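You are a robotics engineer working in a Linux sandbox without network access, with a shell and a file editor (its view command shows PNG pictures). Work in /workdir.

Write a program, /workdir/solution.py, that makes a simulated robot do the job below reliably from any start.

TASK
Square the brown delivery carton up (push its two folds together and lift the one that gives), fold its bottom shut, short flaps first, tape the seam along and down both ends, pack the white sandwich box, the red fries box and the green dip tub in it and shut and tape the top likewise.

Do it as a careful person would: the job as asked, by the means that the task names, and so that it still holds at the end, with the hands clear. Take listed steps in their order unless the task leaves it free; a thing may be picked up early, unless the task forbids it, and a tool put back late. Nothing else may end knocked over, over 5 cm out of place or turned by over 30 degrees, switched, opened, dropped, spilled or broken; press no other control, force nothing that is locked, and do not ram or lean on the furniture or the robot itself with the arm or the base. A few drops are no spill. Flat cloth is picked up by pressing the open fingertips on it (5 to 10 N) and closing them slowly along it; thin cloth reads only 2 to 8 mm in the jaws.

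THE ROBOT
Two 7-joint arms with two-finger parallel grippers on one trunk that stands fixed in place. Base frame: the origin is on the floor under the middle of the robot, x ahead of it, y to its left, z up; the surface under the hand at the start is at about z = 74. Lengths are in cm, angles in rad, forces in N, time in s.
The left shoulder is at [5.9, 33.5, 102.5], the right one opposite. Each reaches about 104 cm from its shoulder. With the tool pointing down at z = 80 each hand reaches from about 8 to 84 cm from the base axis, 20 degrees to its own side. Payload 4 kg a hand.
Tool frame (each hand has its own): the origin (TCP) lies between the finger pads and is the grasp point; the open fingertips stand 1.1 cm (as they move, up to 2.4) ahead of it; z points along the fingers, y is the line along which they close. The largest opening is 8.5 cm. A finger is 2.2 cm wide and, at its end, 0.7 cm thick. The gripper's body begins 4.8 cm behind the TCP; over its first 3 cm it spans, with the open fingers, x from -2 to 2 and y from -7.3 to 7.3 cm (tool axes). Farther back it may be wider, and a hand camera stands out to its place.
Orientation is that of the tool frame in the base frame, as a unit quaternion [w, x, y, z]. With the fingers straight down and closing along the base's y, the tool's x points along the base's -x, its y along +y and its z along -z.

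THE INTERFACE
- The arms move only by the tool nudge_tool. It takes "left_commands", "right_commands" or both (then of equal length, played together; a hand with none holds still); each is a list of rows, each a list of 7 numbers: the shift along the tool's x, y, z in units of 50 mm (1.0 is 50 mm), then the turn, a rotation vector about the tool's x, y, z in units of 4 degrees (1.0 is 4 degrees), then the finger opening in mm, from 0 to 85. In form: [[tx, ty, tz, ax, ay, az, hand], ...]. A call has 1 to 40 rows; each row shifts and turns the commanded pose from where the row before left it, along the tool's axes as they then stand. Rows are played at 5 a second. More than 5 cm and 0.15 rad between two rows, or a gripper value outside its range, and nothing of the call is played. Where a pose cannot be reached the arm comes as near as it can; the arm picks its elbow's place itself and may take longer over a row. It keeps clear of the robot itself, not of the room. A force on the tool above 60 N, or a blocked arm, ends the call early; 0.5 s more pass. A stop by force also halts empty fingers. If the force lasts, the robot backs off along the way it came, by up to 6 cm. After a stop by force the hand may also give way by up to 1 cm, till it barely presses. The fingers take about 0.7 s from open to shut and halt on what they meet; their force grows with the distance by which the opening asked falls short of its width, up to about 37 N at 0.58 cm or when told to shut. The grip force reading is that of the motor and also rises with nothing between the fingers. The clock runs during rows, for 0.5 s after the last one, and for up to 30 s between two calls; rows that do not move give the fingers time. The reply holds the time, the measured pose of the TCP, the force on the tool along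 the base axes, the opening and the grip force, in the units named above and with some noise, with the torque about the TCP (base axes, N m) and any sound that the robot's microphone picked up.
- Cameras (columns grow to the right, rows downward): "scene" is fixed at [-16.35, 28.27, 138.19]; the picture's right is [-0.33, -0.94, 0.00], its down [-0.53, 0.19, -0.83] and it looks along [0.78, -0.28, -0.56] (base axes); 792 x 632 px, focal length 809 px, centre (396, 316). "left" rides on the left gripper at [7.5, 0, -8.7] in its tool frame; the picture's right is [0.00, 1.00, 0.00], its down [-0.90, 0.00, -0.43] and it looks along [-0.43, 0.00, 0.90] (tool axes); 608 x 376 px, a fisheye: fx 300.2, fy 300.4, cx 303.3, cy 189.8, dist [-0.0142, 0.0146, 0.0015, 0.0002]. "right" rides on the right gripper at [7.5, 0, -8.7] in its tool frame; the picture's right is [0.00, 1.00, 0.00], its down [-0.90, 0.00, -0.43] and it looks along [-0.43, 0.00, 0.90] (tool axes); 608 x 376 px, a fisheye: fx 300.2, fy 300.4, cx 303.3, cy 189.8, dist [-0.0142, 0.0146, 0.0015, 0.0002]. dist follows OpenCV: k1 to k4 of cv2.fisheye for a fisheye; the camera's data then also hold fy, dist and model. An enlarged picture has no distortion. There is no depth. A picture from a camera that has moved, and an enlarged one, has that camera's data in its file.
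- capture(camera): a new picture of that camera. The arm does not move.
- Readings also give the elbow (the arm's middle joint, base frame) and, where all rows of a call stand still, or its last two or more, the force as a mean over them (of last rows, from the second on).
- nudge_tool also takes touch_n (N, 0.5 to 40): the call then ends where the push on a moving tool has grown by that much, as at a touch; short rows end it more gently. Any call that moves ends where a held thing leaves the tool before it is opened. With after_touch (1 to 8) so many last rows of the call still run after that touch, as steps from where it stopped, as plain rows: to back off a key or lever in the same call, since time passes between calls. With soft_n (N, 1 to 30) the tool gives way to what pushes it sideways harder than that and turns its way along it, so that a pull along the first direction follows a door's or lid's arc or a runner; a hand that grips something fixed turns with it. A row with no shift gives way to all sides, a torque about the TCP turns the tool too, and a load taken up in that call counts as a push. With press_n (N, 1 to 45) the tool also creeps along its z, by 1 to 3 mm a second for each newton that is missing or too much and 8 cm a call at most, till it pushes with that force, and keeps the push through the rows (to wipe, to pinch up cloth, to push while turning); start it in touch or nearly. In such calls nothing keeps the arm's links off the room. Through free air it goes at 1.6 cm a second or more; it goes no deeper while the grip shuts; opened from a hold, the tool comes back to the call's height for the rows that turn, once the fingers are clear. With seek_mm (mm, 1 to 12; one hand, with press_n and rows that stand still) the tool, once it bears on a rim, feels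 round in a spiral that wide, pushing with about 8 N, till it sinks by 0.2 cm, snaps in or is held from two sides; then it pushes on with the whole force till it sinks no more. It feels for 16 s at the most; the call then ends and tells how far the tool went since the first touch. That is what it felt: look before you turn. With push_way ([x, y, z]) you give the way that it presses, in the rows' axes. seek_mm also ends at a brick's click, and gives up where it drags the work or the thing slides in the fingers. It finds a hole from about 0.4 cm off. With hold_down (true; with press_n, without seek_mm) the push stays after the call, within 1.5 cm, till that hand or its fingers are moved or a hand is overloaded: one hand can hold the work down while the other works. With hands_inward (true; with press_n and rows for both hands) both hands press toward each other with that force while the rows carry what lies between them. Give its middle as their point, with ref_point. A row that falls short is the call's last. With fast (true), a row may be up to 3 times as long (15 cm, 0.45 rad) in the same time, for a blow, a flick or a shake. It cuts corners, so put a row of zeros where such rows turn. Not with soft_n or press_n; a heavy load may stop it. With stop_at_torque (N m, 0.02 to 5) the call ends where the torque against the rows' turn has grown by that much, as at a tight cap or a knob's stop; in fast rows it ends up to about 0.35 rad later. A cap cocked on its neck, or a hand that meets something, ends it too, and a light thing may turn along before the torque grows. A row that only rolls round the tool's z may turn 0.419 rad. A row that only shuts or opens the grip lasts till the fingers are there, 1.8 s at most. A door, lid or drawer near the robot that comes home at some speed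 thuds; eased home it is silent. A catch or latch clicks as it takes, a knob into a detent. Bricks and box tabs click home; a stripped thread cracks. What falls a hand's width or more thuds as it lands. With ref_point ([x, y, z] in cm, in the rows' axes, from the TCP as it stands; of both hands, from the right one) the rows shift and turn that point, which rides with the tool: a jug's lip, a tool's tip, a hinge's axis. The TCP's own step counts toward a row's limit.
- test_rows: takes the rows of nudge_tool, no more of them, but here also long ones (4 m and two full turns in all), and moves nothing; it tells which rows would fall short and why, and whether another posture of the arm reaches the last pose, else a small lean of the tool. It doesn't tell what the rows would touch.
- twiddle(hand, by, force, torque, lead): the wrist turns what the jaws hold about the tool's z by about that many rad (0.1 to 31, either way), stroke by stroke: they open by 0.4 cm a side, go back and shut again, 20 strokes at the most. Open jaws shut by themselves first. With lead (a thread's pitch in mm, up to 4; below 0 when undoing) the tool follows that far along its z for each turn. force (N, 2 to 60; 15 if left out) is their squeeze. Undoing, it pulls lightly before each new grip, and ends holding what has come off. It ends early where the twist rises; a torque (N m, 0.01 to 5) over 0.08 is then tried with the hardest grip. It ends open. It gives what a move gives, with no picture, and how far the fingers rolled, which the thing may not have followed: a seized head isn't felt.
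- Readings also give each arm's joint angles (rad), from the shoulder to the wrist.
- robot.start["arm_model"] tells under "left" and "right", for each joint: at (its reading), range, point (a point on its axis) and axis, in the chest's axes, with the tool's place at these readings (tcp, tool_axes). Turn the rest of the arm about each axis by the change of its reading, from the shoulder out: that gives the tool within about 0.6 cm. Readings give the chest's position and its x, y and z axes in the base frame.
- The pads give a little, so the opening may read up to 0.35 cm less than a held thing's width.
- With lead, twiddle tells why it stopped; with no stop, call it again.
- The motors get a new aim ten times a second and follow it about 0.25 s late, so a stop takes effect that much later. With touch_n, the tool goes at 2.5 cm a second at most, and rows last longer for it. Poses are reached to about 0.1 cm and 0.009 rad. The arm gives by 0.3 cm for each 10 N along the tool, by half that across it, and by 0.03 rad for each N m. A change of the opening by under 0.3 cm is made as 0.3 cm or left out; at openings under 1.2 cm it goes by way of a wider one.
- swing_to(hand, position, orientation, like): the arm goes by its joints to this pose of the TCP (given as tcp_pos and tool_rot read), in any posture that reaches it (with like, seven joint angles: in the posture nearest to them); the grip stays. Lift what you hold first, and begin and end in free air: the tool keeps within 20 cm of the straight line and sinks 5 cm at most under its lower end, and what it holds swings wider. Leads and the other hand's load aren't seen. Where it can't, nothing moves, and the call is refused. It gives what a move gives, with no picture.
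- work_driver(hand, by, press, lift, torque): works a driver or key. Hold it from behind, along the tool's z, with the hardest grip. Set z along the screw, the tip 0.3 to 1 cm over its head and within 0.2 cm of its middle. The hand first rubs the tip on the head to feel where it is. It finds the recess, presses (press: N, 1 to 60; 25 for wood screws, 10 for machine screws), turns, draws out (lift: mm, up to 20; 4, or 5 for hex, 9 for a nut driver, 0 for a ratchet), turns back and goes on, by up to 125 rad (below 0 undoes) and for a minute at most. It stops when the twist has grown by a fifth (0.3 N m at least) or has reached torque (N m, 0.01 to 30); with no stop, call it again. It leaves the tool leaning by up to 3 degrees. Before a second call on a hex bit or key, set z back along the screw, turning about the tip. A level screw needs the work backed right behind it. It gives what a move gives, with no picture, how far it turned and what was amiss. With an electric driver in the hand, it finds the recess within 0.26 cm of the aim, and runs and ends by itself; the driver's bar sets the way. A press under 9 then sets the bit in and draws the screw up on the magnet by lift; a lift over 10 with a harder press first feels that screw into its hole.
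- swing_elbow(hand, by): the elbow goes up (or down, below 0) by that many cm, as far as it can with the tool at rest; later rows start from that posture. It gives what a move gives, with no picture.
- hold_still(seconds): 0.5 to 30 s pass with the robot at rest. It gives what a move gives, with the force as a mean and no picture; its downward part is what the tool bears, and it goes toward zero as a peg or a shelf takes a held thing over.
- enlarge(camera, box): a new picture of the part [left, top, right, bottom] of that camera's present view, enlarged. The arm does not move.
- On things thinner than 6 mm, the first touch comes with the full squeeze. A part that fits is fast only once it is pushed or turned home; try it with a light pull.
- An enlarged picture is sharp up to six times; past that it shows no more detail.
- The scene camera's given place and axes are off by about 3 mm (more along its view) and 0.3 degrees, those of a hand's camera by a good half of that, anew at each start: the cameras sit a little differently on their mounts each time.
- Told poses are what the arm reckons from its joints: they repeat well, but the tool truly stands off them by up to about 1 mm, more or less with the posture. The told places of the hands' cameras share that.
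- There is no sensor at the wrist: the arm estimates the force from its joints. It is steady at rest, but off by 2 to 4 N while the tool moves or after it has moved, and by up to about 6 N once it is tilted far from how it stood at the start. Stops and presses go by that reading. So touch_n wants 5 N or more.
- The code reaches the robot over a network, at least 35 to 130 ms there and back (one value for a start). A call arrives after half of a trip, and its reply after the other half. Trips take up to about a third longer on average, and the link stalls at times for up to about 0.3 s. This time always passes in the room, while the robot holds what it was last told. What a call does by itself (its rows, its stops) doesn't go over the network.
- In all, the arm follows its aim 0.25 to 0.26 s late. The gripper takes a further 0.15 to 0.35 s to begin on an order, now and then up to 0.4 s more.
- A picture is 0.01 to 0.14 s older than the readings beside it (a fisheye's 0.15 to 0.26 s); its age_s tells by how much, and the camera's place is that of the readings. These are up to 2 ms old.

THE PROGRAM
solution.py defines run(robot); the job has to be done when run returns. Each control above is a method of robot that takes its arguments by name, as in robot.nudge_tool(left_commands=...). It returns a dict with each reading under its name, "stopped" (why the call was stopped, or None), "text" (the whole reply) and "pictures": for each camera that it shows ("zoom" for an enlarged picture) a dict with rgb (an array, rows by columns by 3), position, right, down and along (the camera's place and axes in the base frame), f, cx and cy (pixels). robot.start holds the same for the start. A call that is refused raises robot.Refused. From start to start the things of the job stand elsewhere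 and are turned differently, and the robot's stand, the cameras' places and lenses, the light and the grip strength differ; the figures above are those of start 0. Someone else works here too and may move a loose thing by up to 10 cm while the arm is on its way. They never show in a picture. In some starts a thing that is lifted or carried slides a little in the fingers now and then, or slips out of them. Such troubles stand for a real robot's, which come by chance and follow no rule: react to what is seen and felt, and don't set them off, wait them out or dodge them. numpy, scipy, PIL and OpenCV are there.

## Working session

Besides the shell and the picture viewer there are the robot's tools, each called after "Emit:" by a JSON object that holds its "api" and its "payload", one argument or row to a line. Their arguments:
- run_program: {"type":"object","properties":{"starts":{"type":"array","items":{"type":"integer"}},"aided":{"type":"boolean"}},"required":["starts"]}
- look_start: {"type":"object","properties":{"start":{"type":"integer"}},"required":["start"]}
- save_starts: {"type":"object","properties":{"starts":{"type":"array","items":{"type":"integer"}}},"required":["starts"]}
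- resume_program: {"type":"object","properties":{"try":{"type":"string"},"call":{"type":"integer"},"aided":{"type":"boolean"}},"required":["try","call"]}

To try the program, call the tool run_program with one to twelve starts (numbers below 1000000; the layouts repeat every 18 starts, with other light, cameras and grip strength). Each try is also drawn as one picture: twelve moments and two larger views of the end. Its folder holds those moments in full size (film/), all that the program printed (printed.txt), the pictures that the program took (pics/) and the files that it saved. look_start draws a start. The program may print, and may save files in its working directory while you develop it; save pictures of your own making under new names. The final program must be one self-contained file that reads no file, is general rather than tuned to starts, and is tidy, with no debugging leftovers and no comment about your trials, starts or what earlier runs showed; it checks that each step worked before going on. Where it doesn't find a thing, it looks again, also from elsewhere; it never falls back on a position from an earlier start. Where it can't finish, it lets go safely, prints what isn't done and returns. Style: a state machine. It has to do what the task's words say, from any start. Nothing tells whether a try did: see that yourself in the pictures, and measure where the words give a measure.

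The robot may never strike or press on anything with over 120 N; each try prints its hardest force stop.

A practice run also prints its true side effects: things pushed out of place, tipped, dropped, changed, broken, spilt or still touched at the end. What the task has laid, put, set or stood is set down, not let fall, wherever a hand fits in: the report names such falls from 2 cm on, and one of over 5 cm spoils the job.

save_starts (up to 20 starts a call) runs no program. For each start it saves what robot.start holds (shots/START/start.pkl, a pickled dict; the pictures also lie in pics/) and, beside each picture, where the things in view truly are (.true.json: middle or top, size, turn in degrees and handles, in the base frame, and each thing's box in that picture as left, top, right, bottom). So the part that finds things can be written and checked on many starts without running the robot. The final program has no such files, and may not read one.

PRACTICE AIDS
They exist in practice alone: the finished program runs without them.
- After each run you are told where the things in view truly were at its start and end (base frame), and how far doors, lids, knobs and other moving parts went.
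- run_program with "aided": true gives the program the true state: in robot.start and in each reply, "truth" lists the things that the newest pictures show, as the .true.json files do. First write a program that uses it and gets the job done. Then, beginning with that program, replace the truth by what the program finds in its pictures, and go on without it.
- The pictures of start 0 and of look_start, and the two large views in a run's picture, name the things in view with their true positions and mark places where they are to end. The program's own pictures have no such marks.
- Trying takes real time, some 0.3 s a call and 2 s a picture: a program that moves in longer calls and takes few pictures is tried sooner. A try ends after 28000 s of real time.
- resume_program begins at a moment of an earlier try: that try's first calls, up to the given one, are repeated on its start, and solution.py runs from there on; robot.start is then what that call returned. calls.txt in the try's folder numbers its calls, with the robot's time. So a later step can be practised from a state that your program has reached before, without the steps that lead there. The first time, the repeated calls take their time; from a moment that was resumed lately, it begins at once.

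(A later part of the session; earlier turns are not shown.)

Emit:
{"api": "run_program", "payload": {
  "starts": [234,235,238,241,242,243,245,248],
  "aided": true
}}

```text
start 234: the program ran to its end; ended at 565 s after 209 calls; force stops 0; side effects: none; picture: runs/037_start234/film.png
truly, at the start (base frame, cm): brown delivery carton middle [59.9, -4.4, 74.2], turned -61.0 degrees; white sandwich box middle [51.8, 20.3, 77.3], turned -159.0 degrees; brown delivery carton inside top [56.0, -6.5, 82.8], turned -61.0 degrees; red fries box middle [48.7, 29.2, 77.2], turned -164.0 degrees; green dip tub middle [45.8, 37.7, 77.1], turned -161.0 degrees; brown delivery carton front bottom flap middle [51.7, -8.9, 74.2], turned to 0.0 degrees (shut 90.0, open 0.0); brown delivery carton left bottom flap middle [50.3, -5.7, 74.9], turned to 0.0 degrees (shut 90.0, open 0.0); brown delivery carton back bottom flap middle [60.0, -23.8, 75.2], turned to 0.0 degrees (shut 90.0, open 0.0); brown delivery carton left wall middle [58.2, -1.3, 74.9], turned to 2.0 degrees (shut 90.0, open 0.0); black order board middle [48.9, 28.8, 74.6], turned -161.0 degrees; brown delivery carton back wall middle [68.2, -19.2, 75.2], turned to 178.0 degrees (shut 90.0, open 0.0); brown delivery carton left top flap middle [66.0, 3.1, 74.9], turned to 0.0 degrees (shut 90.0, open 0.0); brown delivery carton front top flap middle [68.1, 0.2, 74.2], turned to 0.0 degrees (shut 90.0, open 0.0); brown delivery carton back top flap middle [76.4, -14.6, 75.2], turned to 0.0 degrees (shut 90.0, open 0.0)
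truly, at the end (base frame, cm): brown delivery carton middle [43.1, -17.7, 87.6], turned -76.0 degrees; white sandwich box middle [51.8, 20.3, 77.3], turned -159.0 degrees; brown delivery carton inside top [51.5, -15.7, 92.1], turned -76.0 degrees; red fries box middle [48.7, 29.2, 77.2], turned -164.0 degrees; green dip tub middle [45.8, 37.7, 77.1], turned -161.0 degrees; red tape gun middle [89.3, -30.7, 76.9], turned 34.0 degrees; brown delivery carton back bottom flap middle [63.9, -13.1, 94.4], turned to -66.7 degrees (shut 90.0, open 0.0); brown delivery carton left bottom flap middle [48.7, -4.0, 96.6], turned to -0.0 degrees (shut 90.0, open 0.0); brown delivery carton back wall middle [60.1, -14.0, 87.6], turned to 91.6 degrees (shut 90.0, open 0.0); brown delivery carton front bottom flap middle [43.1, -17.7, 97.0], turned to 0.1 degrees (shut 90.0, open 0.0); brown delivery carton left wall middle [48.7, -4.0, 87.6], turned to 88.4 degrees (shut 90.0, open 0.0); brown delivery carton right bottom flap middle [54.5, -27.7, 96.6], turned to 0.1 degrees (shut 90.0, open 0.0); brown delivery carton right wall middle [54.5, -27.7, 87.6], turned to 88.4 degrees (shut 90.0, open 0.0); brown delivery carton back top flap middle [60.5, -13.9, 78.3], turned to -6.2 degrees (shut 90.0, open 0.0); brown delivery carton left top flap middle [48.7, -4.1, 78.6], turned to 0.3 degrees (shut 90.0, open 0.0); brown delivery carton right top flap middle [54.5, -27.7, 78.6], turned to 0.8 degrees (shut 90.0, open 0.0)
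truly, parts that move: brown delivery carton front bottom flap turns from 90 (shut) to 0 (open) degrees: 0 at the start, 0 to 0.1 on the way, 0.1 at the end; brown delivery carton left bottom flap turns from 90 (shut) to 0 (open) degrees: 0 at the start, 0 to 0 on the way, -0 at the end; brown delivery carton back bottom flap turns from 90 (shut) to 0 (open) degrees: 0 at the start, -76.4 to 0 on the way, -66.7 at the end; brown delivery carton left wall turns from 90 (shut) to 0 (open) degrees: 2 at the start, 2 to 135 on the way, 88.4 at the end; brown delivery carton back wall turns from 90 (shut) to 0 (open) degrees: 178 at the start, 45 to 178 on the way, 91.6 at the end; brown delivery carton left top flap turns from 90 (shut) to 0 (open) degrees: 0 at the start, 0 to 0.3 on the way, 0.3 at the end; brown delivery carton front top flap turns from 90 (shut) to 0 (open) degrees: 0 at the start, 0 to 1.1 on the way, 1.1 at the end; brown delivery carton back top flap turns from 90 (shut) to 0 (open) degrees: 0 at the start, -10.2 to 0 on the way, -6.2 at the end
tape: the tape gun slipped out of the fingers
tape: the tape gun slipped out of the fingers
tape: the tape gun slipped out of the fingers
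fetch_gun: the fingers do not get down beside the tape gun
fetch_gun: the fingers do not get down beside the tape gun
fetch_gun: the fingers do not get down beside the tape gun
tape: the tape gun slipped out of the fingers

start 235: the program ran to its end; ended at 666 s after 218 calls; force stops 0; side effects: none; picture: runs/037_start235/film.png
truly, at the start (base frame, cm): brown delivery carton middle [62.9, -20.1, 74.2], turned -99.0 degrees; white sandwich box middle [80.8, 1.9, 77.3], turned 180.0 degrees; brown delivery carton inside top [58.5, -19.4, 82.8], turned -99.0 degrees; red fries box middle [81.2, 11.3, 77.2], turned 175.0 degrees; green dip tub middle [81.6, 20.3, 77.1], turned 178.0 degrees; brown delivery carton back bottom flap middle [50.9, -35.4, 75.2], turned to 0.0 degrees (shut 90.0, open 0.0); brown delivery carton right bottom flap middle [50.8, -38.9, 74.5], turned to -0.0 degrees (shut 90.0, open 0.0); brown delivery carton front bottom flap middle [53.6, -18.6, 74.2], turned to 0.0 degrees (shut 90.0, open 0.0); brown delivery carton back wall middle [60.2, -36.9, 75.2], turned to 178.0 degrees (shut 90.0, open 0.0); brown delivery carton left bottom flap middle [54.6, -15.2, 74.9], turned to 0.0 degrees (shut 90.0, open 0.0); brown delivery carton right wall middle [59.7, -40.4, 74.5], turned to 2.0 degrees (shut 90.0, open 0.0); brown delivery carton left wall middle [63.4, -16.6, 74.9], turned to 2.0 degrees (shut 90.0, open 0.0); brown delivery carton back top flap middle [69.5, -38.4, 75.2], turned to 0.0 degrees (shut 90.0, open 0.0); brown delivery carton right top flap middle [68.5, -41.8, 74.5], turned to -0.0 degrees (shut 90.0, open 0.0); brown delivery carton front top flap middle [72.2, -21.6, 74.2], turned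 to 0.0 degrees (shut 90.0, open 0.0); brown delivery carton left top flap middle [72.3, -18.1, 74.9], turned to 0.0 degrees (shut 90.0, open 0.0)
truly, at the end (base frame, cm): brown delivery carton middle [53.0, -23.3, 87.6], turned -67.0 degrees; white sandwich box middle [80.8, 1.9, 77.3], turned 180.0 degrees; brown delivery carton inside top [61.0, -20.0, 92.1], turned -67.0 degrees; red fries box middle [81.2, 11.3, 77.2], turned 175.0 degrees; green dip tub middle [81.6, 20.3, 77.1], turned 178.0 degrees; brown delivery carton left bottom flap middle [56.3, -8.7, 96.6], turned to -0.0 degrees (shut 90.0, open 0.0); brown delivery carton front bottom flap middle [53.0, -23.3, 97.0], turned to 0.1 degrees (shut 90.0, open 0.0); brown delivery carton back bottom flap middle [69.0, -16.6, 97.0], turned to 0.0 degrees (shut 90.0, open 0.0); brown delivery carton right bottom flap middle [65.7, -31.2, 96.6], turned to -0.0 degrees (shut 90.0, open 0.0); brown delivery carton left wall middle [56.3, -8.7, 87.6], turned to 90.0 degrees (shut 90.0, open 0.0); brown delivery carton back wall middle [69.0, -16.6, 87.6], turned to 90.0 degrees (shut 90.0, open 0.0); brown delivery carton right wall middle [65.7, -31.2, 87.6], turned to 90.0 degrees (shut 90.0, open 0.0); brown delivery carton left top flap middle [56.3, -8.7, 78.7], turned to -0.0 degrees (shut 90.0, open 0.0); brown delivery carton front top flap middle [53.1, -23.3, 78.3], turned to 0.8 degrees (shut 90.0, open 0.0); brown delivery carton back top flap middle [69.0, -16.6, 78.3], turned to -0.0 degrees (shut 90.0, open 0.0); brown delivery carton right top flap middle [65.7, -31.2, 78.7], turned to -0.0 degrees (shut 90.0, open 0.0)
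truly, parts that move: brown delivery carton back bottom flap turns from 90 (shut) to 0 (open) degrees: 0 at the start, 0 to 0 on the way, 0 at the end; brown delivery carton right bottom flap turns from 90 (shut) to 0 (open) degrees: -0 at the start, -0 to -0 on the way, -0 at the end; brown delivery carton front bottom flap turns from 90 (shut) to 0 (open) degrees: 0 at the start, 0 to 0.1 on the way, 0.1 at the end; brown delivery carton back wall turns from 90 (shut) to 0 (open) degrees: 178 at the start, 45 to 178 on the way, 90 at the end; brown delivery carton left bottom flap turns from 90 (shut) to 0 (open) degrees: 0 at the start, 0 to 0 on the way, -0 at the end; brown delivery carton right wall turns from 90 (shut) to 0 (open) degrees: 2 at the start, 2 to 135 on the way, 90 at the end; brown delivery carton left wall turns from 90 (shut) to 0 (open) degrees: 2 at the start, 2 to 135 on the way, 90 at the end; brown delivery carton back top flap turns from 90 (shut) to 0 (open) degrees: 0 at the start, 0 to 0 on the way, -0 at the end
tape: the tape gun slipped out of the fingers
tape: the tape gun slipped out of the fingers
tape: the tape gun slipped out of the fingers

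start 238: the program ran to its end; ended at 407 s after 152 calls; force stops 0; side effects: order gun on the floor; picture: runs/037_start238/film.png
truly, at the start (base frame, cm): brown delivery carton middle [60.8, -13.4, 74.2], turned -45.0 degrees; white sandwich box middle [53.7, 12.1, 77.3], turned -58.0 degrees; brown delivery carton inside top [57.7, -16.6, 82.8], turned -45.0 degrees; red fries box middle [45.5, 7.3, 77.2], turned -63.0 degrees; green dip tub middle [37.7, 2.8, 77.1], turned -60.0 degrees; black order board middle [45.9, 7.6, 74.6], turned -60.0 degrees; brown delivery carton left bottom flap middle [52.0, -17.3, 74.9], turned to 0.0 degrees (shut 90.0, open 0.0); brown delivery carton front bottom flap middle [54.2, -20.1, 74.2], turned to 0.0 degrees (shut 90.0, open 0.0); brown delivery carton left top flap middle [64.7, -4.6, 74.9], turned to 0.0 degrees (shut 90.0, open 0.0); brown delivery carton left wall middle [58.3, -11.0, 74.9], turned to 2.0 degrees (shut 90.0, open 0.0); brown delivery carton back bottom flap middle [66.2, -32.1, 75.2], turned to 0.0 degrees (shut 90.0, open 0.0); brown delivery carton front top flap middle [67.4, -6.8, 74.2], turned to 0.0 degrees (shut 90.0, open 0.0); brown delivery carton right bottom flap middle [68.9, -34.3, 74.5], turned to -0.0 degrees (shut 90.0, open 0.0); brown delivery carton back wall middle [72.8, -25.5, 75.2], turned to 178.0 degrees (shut 90.0, open 0.0); brown delivery carton right wall middle [75.3, -28.0, 74.5], turned to 2.0 degrees (shut 90.0, open 0.0); brown delivery carton back top flap middle [79.5, -18.8, 75.2], turned to 0.0 degrees (shut 90.0, open 0.0)
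truly, at the end (base frame, cm): brown delivery carton middle [53.0, -20.8, 87.6], turned -65.0 degrees; white sandwich box middle [53.7, 12.1, 77.3], turned -58.0 degrees; brown delivery carton inside top [60.8, -17.1, 92.1], turned -65.0 degrees; green dip tub middle [37.7, 2.8, 77.1], turned -60.0 degrees; brown delivery carton front bottom flap middle [53.0, -20.8, 97.0], turned to 0.0 degrees (shut 90.0, open 0.0); brown delivery carton left bottom flap middle [55.6, -6.0, 96.6], turned to -0.0 degrees (shut 90.0, open 0.0); brown delivery carton back bottom flap middle [68.7, -13.3, 97.0], turned to 0.0 degrees (shut 90.0, open 0.0); brown delivery carton right bottom flap middle [66.1, -28.0, 96.6], turned to -0.0 degrees (shut 90.0, open 0.0); brown delivery carton left wall middle [55.6, -6.0, 87.6], turned to 90.0 degrees (shut 90.0, open 0.0); brown delivery carton back wall middle [68.7, -13.3, 87.6], turned to 90.0 degrees (shut 90.0, open 0.0); brown delivery carton right wall middle [66.1, -28.0, 87.6], turned to 90.0 degrees (shut 90.0, open 0.0); brown delivery carton left top flap middle [55.6, -6.0, 78.7], turned to 0.0 degrees (shut 90.0, open 0.0); brown delivery carton front top flap middle [53.0, -20.8, 78.3], turned to 0.2 degrees (shut 90.0, open 0.0); brown delivery carton back top flap middle [68.7, -13.3, 78.3], turned to 0.0 degrees (shut 90.0, open 0.0); brown delivery carton right top flap middle [66.0, -28.0, 78.7], turned to 1.3 degrees (shut 90.0, open 0.0); black order board middle [45.9, 7.6, 74.6], turned -60.0 degrees
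truly, parts that move: brown delivery carton left bottom flap turns from 90 (shut) to 0 (open) degrees: 0 at the start, 0 to 0 on the way, -0 at the end; brown delivery carton front bottom flap turns from 90 (shut) to 0 (open) degrees: 0 at the start, 0 to 0 on the way, 0 at the end; brown delivery carton left top flap turns from 90 (shut) to 0 (open) degrees: 0 at the start, 0 to 0 on the way, 0 at the end; brown delivery carton left wall turns from 90 (shut) to 0 (open) degrees: 2 at the start, 2 to 135 on the way, 90 at the end; brown delivery carton back bottom flap turns from 90 (shut) to 0 (open) degrees: 0 at the start, 0 to 0 on the way, 0 at the end; brown delivery carton front top flap turns from 90 (shut) to 0 (open) degrees: 0 at the start, 0 to 0.2 on the way, 0.2 at the end; brown delivery carton right bottom flap turns from 90 (shut) to 0 (open) degrees: -0 at the start, -0 to -0 on the way, -0 at the end; brown delivery carton back wall turns from 90 (shut) to 0 (open) degrees: 178 at the start, 45 to 178 on the way, 90 at the end
tape: the tape gun slipped out of the fingers
tape: the tape gun slipped out of the fingers
locate_gun: the tape gun is not to be seen
locate_gun: the tape gun is not to be seen
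locate_gun: the tape gun is not to be seen
locate_gun: the tape gun is not to be seen
locate_gun: the tape gun is not to be seen
Not done: taping its bottom, packing it, taping its top

start 241: the program ran to its end; ended at 591 s after 183 calls; force stops 0; side effects: none; picture: runs/037_start241/film.png
truly, at the start (base frame, cm): brown delivery carton middle [60.8, -15.5, 74.2], turned -100.0 degrees; white sandwich box middle [87.9, 13.3, 77.3], turned -89.0 degrees; brown delivery carton inside top [56.4, -14.8, 82.8], turned -100.0 degrees; red fries box middle [78.4, 13.5, 77.2], turned -94.0 degrees; green dip tub middle [69.4, 13.7, 77.1], turned -91.0 degrees; brown delivery carton front bottom flap middle [51.5, -13.9, 74.2], turned to 0.0 degrees (shut 90.0, open 0.0); brown delivery carton left bottom flap middle [52.5, -10.5, 74.9], turned to 0.0 degrees (shut 90.0, open 0.0); brown delivery carton back bottom flap middle [48.6, -30.6, 75.2], turned to 0.0 degrees (shut 90.0, open 0.0); black order board middle [78.9, 13.5, 74.6], turned -91.0 degrees; brown delivery carton right bottom flap middle [48.4, -34.2, 74.5], turned to -0.0 degrees (shut 90.0, open 0.0); brown delivery carton left wall middle [61.4, -12.1, 74.9], turned to 2.0 degrees (shut 90.0, open 0.0); brown delivery carton back wall middle [57.8, -32.3, 75.2], turned to 178.0 degrees (shut 90.0, open 0.0); brown delivery carton right wall middle [57.2, -35.8, 74.5], turned to 2.0 degrees (shut 90.0, open 0.0); brown delivery carton left top flap middle [70.3, -13.6, 74.9], turned to 0.0 degrees (shut 90.0, open 0.0); brown delivery carton front top flap middle [70.0, -17.2, 74.2], turned to 0.0 degrees (shut 90.0, open 0.0); brown delivery carton back top flap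 middle [67.1, -33.9, 75.2], turned to 0.0 degrees (shut 90.0, open 0.0)
truly, at the end (base frame, cm): brown delivery carton middle [46.3, -16.9, 87.6], turned -75.0 degrees; white sandwich box middle [87.9, 13.3, 77.3], turned -89.0 degrees; brown delivery carton inside top [54.7, -14.6, 92.1], turned -75.0 degrees; red fries box middle [78.4, 13.5, 77.2], turned -94.0 degrees; green dip tub middle [69.4, 13.7, 77.1], turned -91.0 degrees; brown delivery carton back bottom flap middle [63.3, -13.8, 97.0], turned to 1.3 degrees (shut 90.0, open 0.0); brown delivery carton right bottom flap middle [58.1, -27.2, 96.6], turned to -1.0 degrees (shut 90.0, open 0.0); brown delivery carton front bottom flap middle [46.3, -16.9, 97.0], turned to 0.1 degrees (shut 90.0, open 0.0); brown delivery carton left bottom flap middle [51.7, -3.6, 96.6], turned to 0.0 degrees (shut 90.0, open 0.0); brown delivery carton back wall middle [63.4, -13.8, 87.6], turned to 95.0 degrees (shut 90.0, open 0.0); brown delivery carton right wall middle [58.1, -27.1, 87.6], turned to 85.0 degrees (shut 90.0, open 0.0); brown delivery carton left wall middle [51.7, -3.6, 87.6], turned to 85.0 degrees (shut 90.0, open 0.0); brown delivery carton back top flap middle [63.3, -13.8, 78.3], turned to 1.4 degrees (shut 90.0, open 0.0); brown delivery carton right top flap middle [58.0, -27.1, 78.7], turned to 0.8 degrees (shut 90.0, open 0.0); red tape gun middle [94.6, -32.9, 76.9], turned -140.0 degrees; brown delivery carton front top flap middle [46.3, -16.9, 78.3], turned to -0.1 degrees (shut 90.0, open 0.0)
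truly, parts that move: brown delivery carton front bottom flap turns from 90 (shut) to 0 (open) degrees: 0 at the start, 0 to 0.1 on the way, 0.1 at the end; brown delivery carton left bottom flap turns from 90 (shut) to 0 (open) degrees: 0 at the start, 0 to 0 on the way, 0 at the end; brown delivery carton back bottom flap turns from 90 (shut) to 0 (open) degrees: 0 at the start, 0 to 1.5 on the way, 1.3 at the end; brown delivery carton right bottom flap turns from 90 (shut) to 0 (open) degrees: -0 at the start, -6.2 to 0.5 on the way, -1 at the end; brown delivery carton left wall turns from 90 (shut) to 0 (open) degrees: 2 at the start, 2 to 135 on the way, 85 at the end; brown delivery carton back wall turns from 90 (shut) to 0 (open) degrees: 178 at the start, 45 to 178 on the way, 95 at the end; brown delivery carton right wall turns from 90 (shut) to 0 (open) degrees: 2 at the start, 2 to 135 on the way, 85 at the end; brown delivery carton left top flap turns from 90 (shut) to 0 (open) degrees: 0 at the start, 0 to 0 on the way, 0 at the end
tape: the tape gun slipped out of the fingers
push_gun: an arm was stopped: stopped in row 27 (right hand): the arm was blocked (forearm on something outside); the commanded pose is now the measured one
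push_gun: the fingers do not get down beside the tape gun
push_gun: the fingers do not get down beside the tape gun
push_gun: the fingers do not get down beside the tape gun
push_gun: the fingers do not get down beside the tape gun
Not done: taping its bottom, packing it, taping its top

start 242: the program ran to its end; ended at 555 s after 195 calls; force stops 0; side effects: none; picture: runs/037_start242/film.png
truly, at the start (base frame, cm): brown delivery carton middle [60.6, -10.1, 74.2], turned -53.0 degrees; white sandwich box middle [52.6, 12.3, 77.3], turned -135.0 degrees; brown delivery carton inside top [57.0, -12.8, 82.8], turned -53.0 degrees; red fries box middle [46.1, 19.2, 77.2], turned -140.0 degrees; green dip tub middle [40.0, 25.8, 77.1], turned -137.0 degrees; black order board middle [46.5, 18.9, 74.6], turned -137.0 degrees; brown delivery carton left bottom flap middle [51.2, -12.7, 74.9], turned to 0.0 degrees (shut 90.0, open 0.0); brown delivery carton front bottom flap middle [53.0, -15.7, 74.2], turned to 0.0 degrees (shut 90.0, open 0.0); brown delivery carton left wall middle [58.5, -7.3, 74.9], turned to 2.0 degrees (shut 90.0, open 0.0); brown delivery carton back bottom flap middle [63.1, -29.4, 75.2], turned to 0.0 degrees (shut 90.0, open 0.0); brown delivery carton back wall middle [70.7, -23.8, 75.2], turned to 178.0 degrees (shut 90.0, open 0.0); brown delivery carton right bottom flap middle [65.6, -31.9, 74.5], turned to -0.0 degrees (shut 90.0, open 0.0); brown delivery carton left top flap middle [65.7, -1.9, 74.9], turned to 0.0 degrees (shut 90.0, open 0.0); brown delivery carton front top flap middle [68.1, -4.5, 74.2], turned to 0.0 degrees (shut 90.0, open 0.0); brown delivery carton right wall middle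 [72.8, -26.6, 74.5], turned to 2.0 degrees (shut 90.0, open 0.0); brown delivery carton back top flap middle [78.2, -18.2, 75.2], turned to 0.0 degrees (shut 90.0, open 0.0)
truly, at the end (base frame, cm): brown delivery carton middle [46.2, -18.8, 87.6], turned -73.0 degrees; white sandwich box middle [52.6, 12.3, 77.3], turned -135.0 degrees; brown delivery carton inside top [54.5, -16.2, 92.1], turned -73.0 degrees; red fries box middle [46.1, 19.2, 77.2], turned -140.0 degrees; green dip tub middle [40.0, 25.8, 77.1], turned -137.0 degrees; brown delivery carton back bottom flap middle [62.6, -15.1, 97.0], turned to 6.9 degrees (shut 90.0, open 0.0); red tape gun middle [89.4, -38.2, 76.9], turned 44.0 degrees; brown delivery carton left bottom flap middle [51.0, -5.2, 96.6], turned to -0.1 degrees (shut 90.0, open 0.0); brown delivery carton front bottom flap middle [46.2, -18.8, 97.0], turned to 0.1 degrees (shut 90.0, open 0.0); brown delivery carton right bottom flap middle [58.3, -28.6, 96.6], turned to -1.0 degrees (shut 90.0, open 0.0); brown delivery carton back wall middle [63.1, -14.9, 87.6], turned to 94.7 degrees (shut 90.0, open 0.0); brown delivery carton left wall middle [51.0, -5.3, 87.6], turned to 85.3 degrees (shut 90.0, open 0.0); brown delivery carton right wall middle [58.3, -28.5, 87.6], turned to 85.3 degrees (shut 90.0, open 0.0); brown delivery carton back top flap middle [63.2, -14.9, 78.3], turned to -0.7 degrees (shut 90.0, open 0.0); brown delivery carton left top flap middle [51.0, -5.3, 78.7], turned to 0.0 degrees (shut 90.0, open 0.0); brown delivery carton right top flap middle [58.3, -28.4, 78.7], turned to 1.4 degrees (shut 90.0, open 0.0)
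truly, parts that move: brown delivery carton left bottom flap turns from 90 (shut) to 0 (open) degrees: 0 at the start, -0.1 to 0 on the way, -0.1 at the end; brown delivery carton front bottom flap turns from 90 (shut) to 0 (open) degrees: 0 at the start, 0 to 0.1 on the way, 0.1 at the end; brown delivery carton left wall turns from 90 (shut) to 0 (open) degrees: 2 at the start, 2 to 135 on the way, 85.3 at the end; brown delivery carton back bottom flap turns from 90 (shut) to 0 (open) degrees: 0 at the start, 0 to 6.9 on the way, 6.9 at the end; brown delivery carton back wall turns from 90 (shut) to 0 (open) degrees: 178 at the start, 45 to 178 on the way, 94.7 at the end; brown delivery carton right bottom flap turns from 90 (shut) to 0 (open) degrees: -0 at the start, -1 to -0 on the way, -1 at the end; brown delivery carton left top flap turns from 90 (shut) to 0 (open) degrees: 0 at the start, 0 to 0 on the way, 0 at the end; brown delivery carton front top flap turns from 90 (shut) to 0 (open) degrees: 0 at the start, -0.2 to 0.1 on the way, -0.2 at the end
tape: the tape gun slipped out of the fingers
push_gun: the fingers do not get down beside the tape gun
tape: the tape gun slipped out of the fingers
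tape: the tape gun slipped out of the fingers
tape: the tape gun slipped out of the fingers

start 243: the program ran to its end; ended at 563 s after 217 calls; force stops 0; side effects: none; picture: runs/037_start243/film.png
truly, at the start (base frame, cm): brown delivery carton middle [67.9, -21.5, 74.2], turned -101.0 degrees; white sandwich box middle [75.4, 18.4, 77.3], turned 15.0 degrees; brown delivery carton inside top [63.5, -20.7, 82.8], turned -101.0 degrees; red fries box middle [77.5, 9.2, 77.2], turned 10.0 degrees; green dip tub middle [79.6, 0.4, 77.1], turned 13.0 degrees; brown delivery carton back bottom flap middle [55.5, -36.4, 75.2], turned to 0.0 degrees (shut 90.0, open 0.0); brown delivery carton front bottom flap middle [58.7, -19.7, 74.2], turned to 0.0 degrees (shut 90.0, open 0.0); brown delivery carton left bottom flap middle [59.8, -16.4, 74.9], turned to 0.0 degrees (shut 90.0, open 0.0); brown delivery carton back wall middle [64.7, -38.2, 75.2], turned to 178.0 degrees (shut 90.0, open 0.0); brown delivery carton left wall middle [68.6, -18.1, 74.9], turned to 2.0 degrees (shut 90.0, open 0.0); black order board middle [77.4, 9.7, 74.6], turned 13.0 degrees; brown delivery carton back top flap middle [73.9, -40.0, 75.2], turned to 0.0 degrees (shut 90.0, open 0.0); brown delivery carton front top flap middle [77.1, -23.3, 74.2], turned to 0.0 degrees (shut 90.0, open 0.0); brown delivery carton left top flap middle [77.4, -19.8, 74.9], turned to 0.0 degrees (shut 90.0, open 0.0)
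truly, at the end (base frame, cm): brown delivery carton middle [51.8, -20.2, 87.6], turned -65.0 degrees; white sandwich box middle [75.4, 18.4, 77.3], turned 15.0 degrees; brown delivery carton inside top [59.6, -16.5, 92.1], turned -65.0 degrees; red fries box middle [77.5, 9.2, 77.2], turned 10.0 degrees; green dip tub middle [79.6, 0.4, 77.1], turned 13.0 degrees; red tape gun middle [64.5, -68.5, 76.9], turned 17.0 degrees; brown delivery carton front bottom flap middle [51.8, -20.2, 97.0], turned to 0.0 degrees (shut 90.0, open 0.0); brown delivery carton back bottom flap middle [67.5, -12.9, 97.0], turned to 0.0 degrees (shut 90.0, open 0.0); brown delivery carton left bottom flap middle [54.5, -5.5, 96.6], turned to -0.0 degrees (shut 90.0, open 0.0); brown delivery carton right bottom flap middle [64.8, -27.6, 96.6], turned to -0.0 degrees (shut 90.0, open 0.0); brown delivery carton back wall middle [67.5, -12.9, 87.6], turned to 90.3 degrees (shut 90.0, open 0.0); brown delivery carton left wall middle [54.5, -5.5, 87.6], turned to 89.7 degrees (shut 90.0, open 0.0); brown delivery carton right wall middle [64.8, -27.6, 87.6], turned to 89.7 degrees (shut 90.0, open 0.0); brown delivery carton left top flap middle [54.5, -5.5, 78.7], turned to -0.0 degrees (shut 90.0, open 0.0); brown delivery carton front top flap middle [51.8, -20.2, 78.3], turned to 0.4 degrees (shut 90.0, open 0.0); brown delivery carton back top flap middle [67.5, -12.9, 78.3], turned to 0.0 degrees (shut 90.0, open 0.0)
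truly, parts that move: brown delivery carton back bottom flap turns from 90 (shut) to 0 (open) degrees: 0 at the start, 0 to 0 on the way, 0 at the end; brown delivery carton front bottom flap turns from 90 (shut) to 0 (open) degrees: 0 at the start, 0 to 0 on the way, 0 at the end; brown delivery carton left bottom flap turns from 90 (shut) to 0 (open) degrees: 0 at the start, 0 to 0 on the way, -0 at the end; brown delivery carton back wall turns from 90 (shut) to 0 (open) degrees: 178 at the start, 45 to 178 on the way, 90.3 at the end; brown delivery carton left wall turns from 90 (shut) to 0 (open) degrees: 2 at the start, 2 to 135 on the way, 89.7 at the end; brown delivery carton back top flap turns from 90 (shut) to 0 (open) degrees: 0 at the start, 0 to 0 on the way, 0 at the end; brown delivery carton front top flap turns from 90 (shut) to 0 (open) degrees: 0 at the start, 0 to 0.4 on the way, 0.4 at the end; brown delivery carton left top flap turns from 90 (shut) to 0 (open) degrees: 0 at the start, 0 to 0 on the way, -0 at the end
tape: the tape gun slipped out of the fingers
tape: the tape gun slipped out of the fingers
fetch_gun: the tape gun does not stay in one place
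tape: the tape gun slipped out of the fingers

start 245: the program ran to its end; ended at 448 s after 152 calls; force stops 0; side effects: order gun on the floor; picture: runs/037_start245/film.png
truly, at the start (base frame, cm): brown delivery carton middle [64.5, -12.7, 74.2], turned -57.0 degrees; white sandwich box middle [45.7, 17.7, 77.3], turned 111.0 degrees; brown delivery carton inside top [60.7, -15.2, 82.8], turned -57.0 degrees; red fries box middle [54.7, 20.8, 77.2], turned 106.0 degrees; green dip tub middle [63.2, 23.7, 77.1], turned 109.0 degrees; black order board middle [54.2, 20.6, 74.6], turned 109.0 degrees; brown delivery carton left bottom flap middle [55.0, -14.7, 74.9], turned to 0.0 degrees (shut 90.0, open 0.0); brown delivery carton front bottom flap middle [56.6, -17.9, 74.2], turned to 0.0 degrees (shut 90.0, open 0.0); brown delivery carton left wall middle [62.5, -9.8, 74.9], turned to 2.0 degrees (shut 90.0, open 0.0); brown delivery carton back bottom flap middle [66.0, -32.1, 75.2], turned to 0.0 degrees (shut 90.0, open 0.0)
truly, at the end (base frame, cm): brown delivery carton middle [55.1, -15.8, 87.6], turned -63.0 degrees; brown delivery carton inside top [62.9, -11.9, 92.1], turned -63.0 degrees; green dip tub middle [63.2, 23.7, 77.1], turned 109.0 degrees; brown delivery carton front bottom flap middle [55.1, -15.8, 97.0], turned to 0.2 degrees (shut 90.0, open 0.0); brown delivery carton back bottom flap middle [70.7, -8.2, 97.0], turned to 0.0 degrees (shut 90.0, open 0.0); brown delivery carton left bottom flap middle [57.4, -1.1, 96.6], turned to 0.0 degrees (shut 90.0, open 0.0); brown delivery carton right bottom flap middle [68.4, -22.9, 96.6], turned to -0.0 degrees (shut 90.0, open 0.0); brown delivery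 carton left wall middle [57.4, -1.1, 87.6], turned to 89.0 degrees (shut 90.0, open 0.0); brown delivery carton back wall middle [70.7, -8.2, 87.6], turned to 91.0 degrees (shut 90.0, open 0.0); brown delivery carton right wall middle [68.5, -22.9, 87.6], turned to 89.0 degrees (shut 90.0, open 0.0); brown delivery carton left top flap middle [57.4, -1.1, 78.7], turned to 0.1 degrees (shut 90.0, open 0.0); brown delivery carton front top flap middle [55.1, -15.8, 78.3], turned to 0.2 degrees (shut 90.0, open 0.0); brown delivery carton back top flap middle [70.7, -8.2, 78.3], turned to 0.0 degrees (shut 90.0, open 0.0); brown delivery carton right top flap middle [68.4, -22.8, 78.7], turned to 0.6 degrees (shut 90.0, open 0.0); black order board middle [54.2, 20.6, 74.6], turned 109.0 degrees
truly, parts that move: brown delivery carton left bottom flap turns from 90 (shut) to 0 (open) degrees: 0 at the start, 0 to 0 on the way, 0 at the end; brown delivery carton front bottom flap turns from 90 (shut) to 0 (open) degrees: 0 at the start, 0 to 0.2 on the way, 0.2 at the end; brown delivery carton left wall turns from 90 (shut) to 0 (open) degrees: 2 at the start, 2 to 135 on the way, 89 at the end; brown delivery carton back bottom flap turns from 90 (shut) to 0 (open) degrees: 0 at the start, 0 to 0 on the way, 0 at the end; brown delivery carton right wall turns from 90 (shut) to 0 (open) degrees: 2 at the start, 2 to 135 on the way, 89 at the end; brown delivery carton back wall turns from 90 (shut) to 0 (open) degrees: 178 at the start, 45 to 178 on the way, 91 at the end; brown delivery carton right bottom flap turns from 90 (shut) to 0 (open) degrees: -0 at the start, -0 to -0 on the way, -0 at the end; brown delivery carton right top flap turns from 90 (shut) to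 0 (open) degrees: -0 at the start, -0 to 0.6 on the way, 0.6 at the end
tape: the tape gun slipped out of the fingers
tape: the tape gun slipped out of the fingers
locate_gun: the tape gun is not to be seen
locate_gun: the tape gun is not to be seen
locate_gun: the tape gun is not to be seen
locate_gun: the tape gun is not to be seen
locate_gun: the tape gun is not to be seen
Not done: taping its bottom, packing it, taping its top

start 248: the program ran to its end; ended at 546 s after 200 calls; force stops 0; side effects: none; picture: runs/037_start248/film.png
truly, at the start (base frame, cm): brown delivery carton middle [63.5, -22.5, 74.2], turned -90.0 degrees; white sandwich box middle [79.0, 22.5, 77.3], turned 2.0 degrees; brown delivery carton inside top [59.0, -22.5, 82.8], turned -90.0 degrees; red fries box middle [79.0, 13.0, 77.2], turned -3.0 degrees; green dip tub middle [79.0, 4.0, 77.1], turned 0.0 degrees; brown delivery carton front bottom flap middle [54.1, -22.5, 74.2], turned to 0.0 degrees (shut 90.0, open 0.0); brown delivery carton left bottom flap middle [54.5, -19.0, 74.9], turned to 0.0 degrees (shut 90.0, open 0.0); brown delivery carton back bottom flap middle [54.1, -39.5, 75.2], turned to 0.0 degrees (shut 90.0, open 0.0); brown delivery carton right bottom flap middle [54.5, -43.0, 74.5], turned to -0.0 degrees (shut 90.0, open 0.0); brown delivery carton left wall middle [63.5, -19.0, 74.9], turned to 2.0 degrees (shut 90.0, open 0.0); brown delivery carton back wall middle [63.5, -39.5, 75.2], turned to 178.0 degrees (shut 90.0, open 0.0); brown delivery carton right wall middle [63.5, -43.0, 74.5], turned to 2.0 degrees (shut 90.0, open 0.0); black order board middle [79.0, 13.5, 74.6], turned 0.0 degrees; brown delivery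 carton left top flap middle [72.5, -19.0, 74.9], turned to 0.0 degrees (shut 90.0, open 0.0); brown delivery carton front top flap middle [72.9, -22.5, 74.2], turned to 0.0 degrees (shut 90.0, open 0.0); brown delivery carton back top flap middle [72.9, -39.5, 75.2], turned to 0.0 degrees (shut 90.0, open 0.0)
truly, at the end (base frame, cm): brown delivery carton middle [52.1, -20.7, 87.6], turned -68.0 degrees; white sandwich box middle [79.0, 22.5, 77.3], turned 2.0 degrees; brown delivery carton inside top [60.1, -17.5, 92.1], turned -68.0 degrees; red fries box middle [79.0, 13.0, 77.2], turned -3.0 degrees; red tape gun middle [68.3, -64.4, 76.9], turned -1.0 degrees; brown delivery carton front bottom flap middle [52.1, -20.7, 97.0], turned to 0.1 degrees (shut 90.0, open 0.0); brown delivery carton back bottom flap middle [68.2, -14.4, 97.0], turned to 0.0 degrees (shut 90.0, open 0.0); brown delivery carton left bottom flap middle [55.6, -6.2, 96.6], turned to -0.0 degrees (shut 90.0, open 0.0); brown delivery carton right bottom flap middle [64.6, -28.9, 96.6], turned to -0.0 degrees (shut 90.0, open 0.0); brown delivery carton back wall middle [68.2, -14.4, 87.6], turned to 90.4 degrees (shut 90.0, open 0.0); brown delivery carton left wall middle [55.6, -6.2, 87.6], turned to 89.6 degrees (shut 90.0, open 0.0); brown delivery carton right wall middle [64.7, -28.9, 87.6], turned to 89.6 degrees (shut 90.0, open 0.0); brown delivery carton left top flap middle [55.6, -6.2, 78.7], turned to 0.0 degrees (shut 90.0, open 0.0); brown delivery carton front top flap middle [52.1, -20.7, 78.3], turned to 0.1 degrees (shut 90.0, open 0.0); brown delivery carton back top flap middle [68.2, -14.4, 78.3], turned to -0.0 degrees (shut 90.0, open 0.0); brown delivery carton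 right top flap middle [64.6, -28.8, 78.7], turned to 0.9 degrees (shut 90.0, open 0.0)
truly, parts that move: brown delivery carton front bottom flap turns from 90 (shut) to 0 (open) degrees: 0 at the start, 0 to 0.1 on the way, 0.1 at the end; brown delivery carton left bottom flap turns from 90 (shut) to 0 (open) degrees: 0 at the start, 0 to 0 on the way, -0 at the end; brown delivery carton back bottom flap turns from 90 (shut) to 0 (open) degrees: 0 at the start, 0 to 0 on the way, 0 at the end; brown delivery carton right bottom flap turns from 90 (shut) to 0 (open) degrees: -0 at the start, -0 to -0 on the way, -0 at the end; brown delivery carton left wall turns from 90 (shut) to 0 (open) degrees: 2 at the start, 2 to 135 on the way, 89.6 at the end; brown delivery carton back wall turns from 90 (shut) to 0 (open) degrees: 178 at the start, 45 to 178 on the way, 90.4 at the end; brown delivery carton right wall turns from 90 (shut) to 0 (open) degrees: 2 at the start, 2 to 135 on the way, 89.6 at the end; brown delivery carton left top flap turns from 90 (shut) to 0 (open) degrees: 0 at the start, 0 to 0 on the way, 0 at the end
tape: the tape gun slipped out of the fingers
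tape: the tape gun slipped out of the fingers
tape: the tape gun slipped out of the fingers
tape: the tape gun slipped out of the fingers
```

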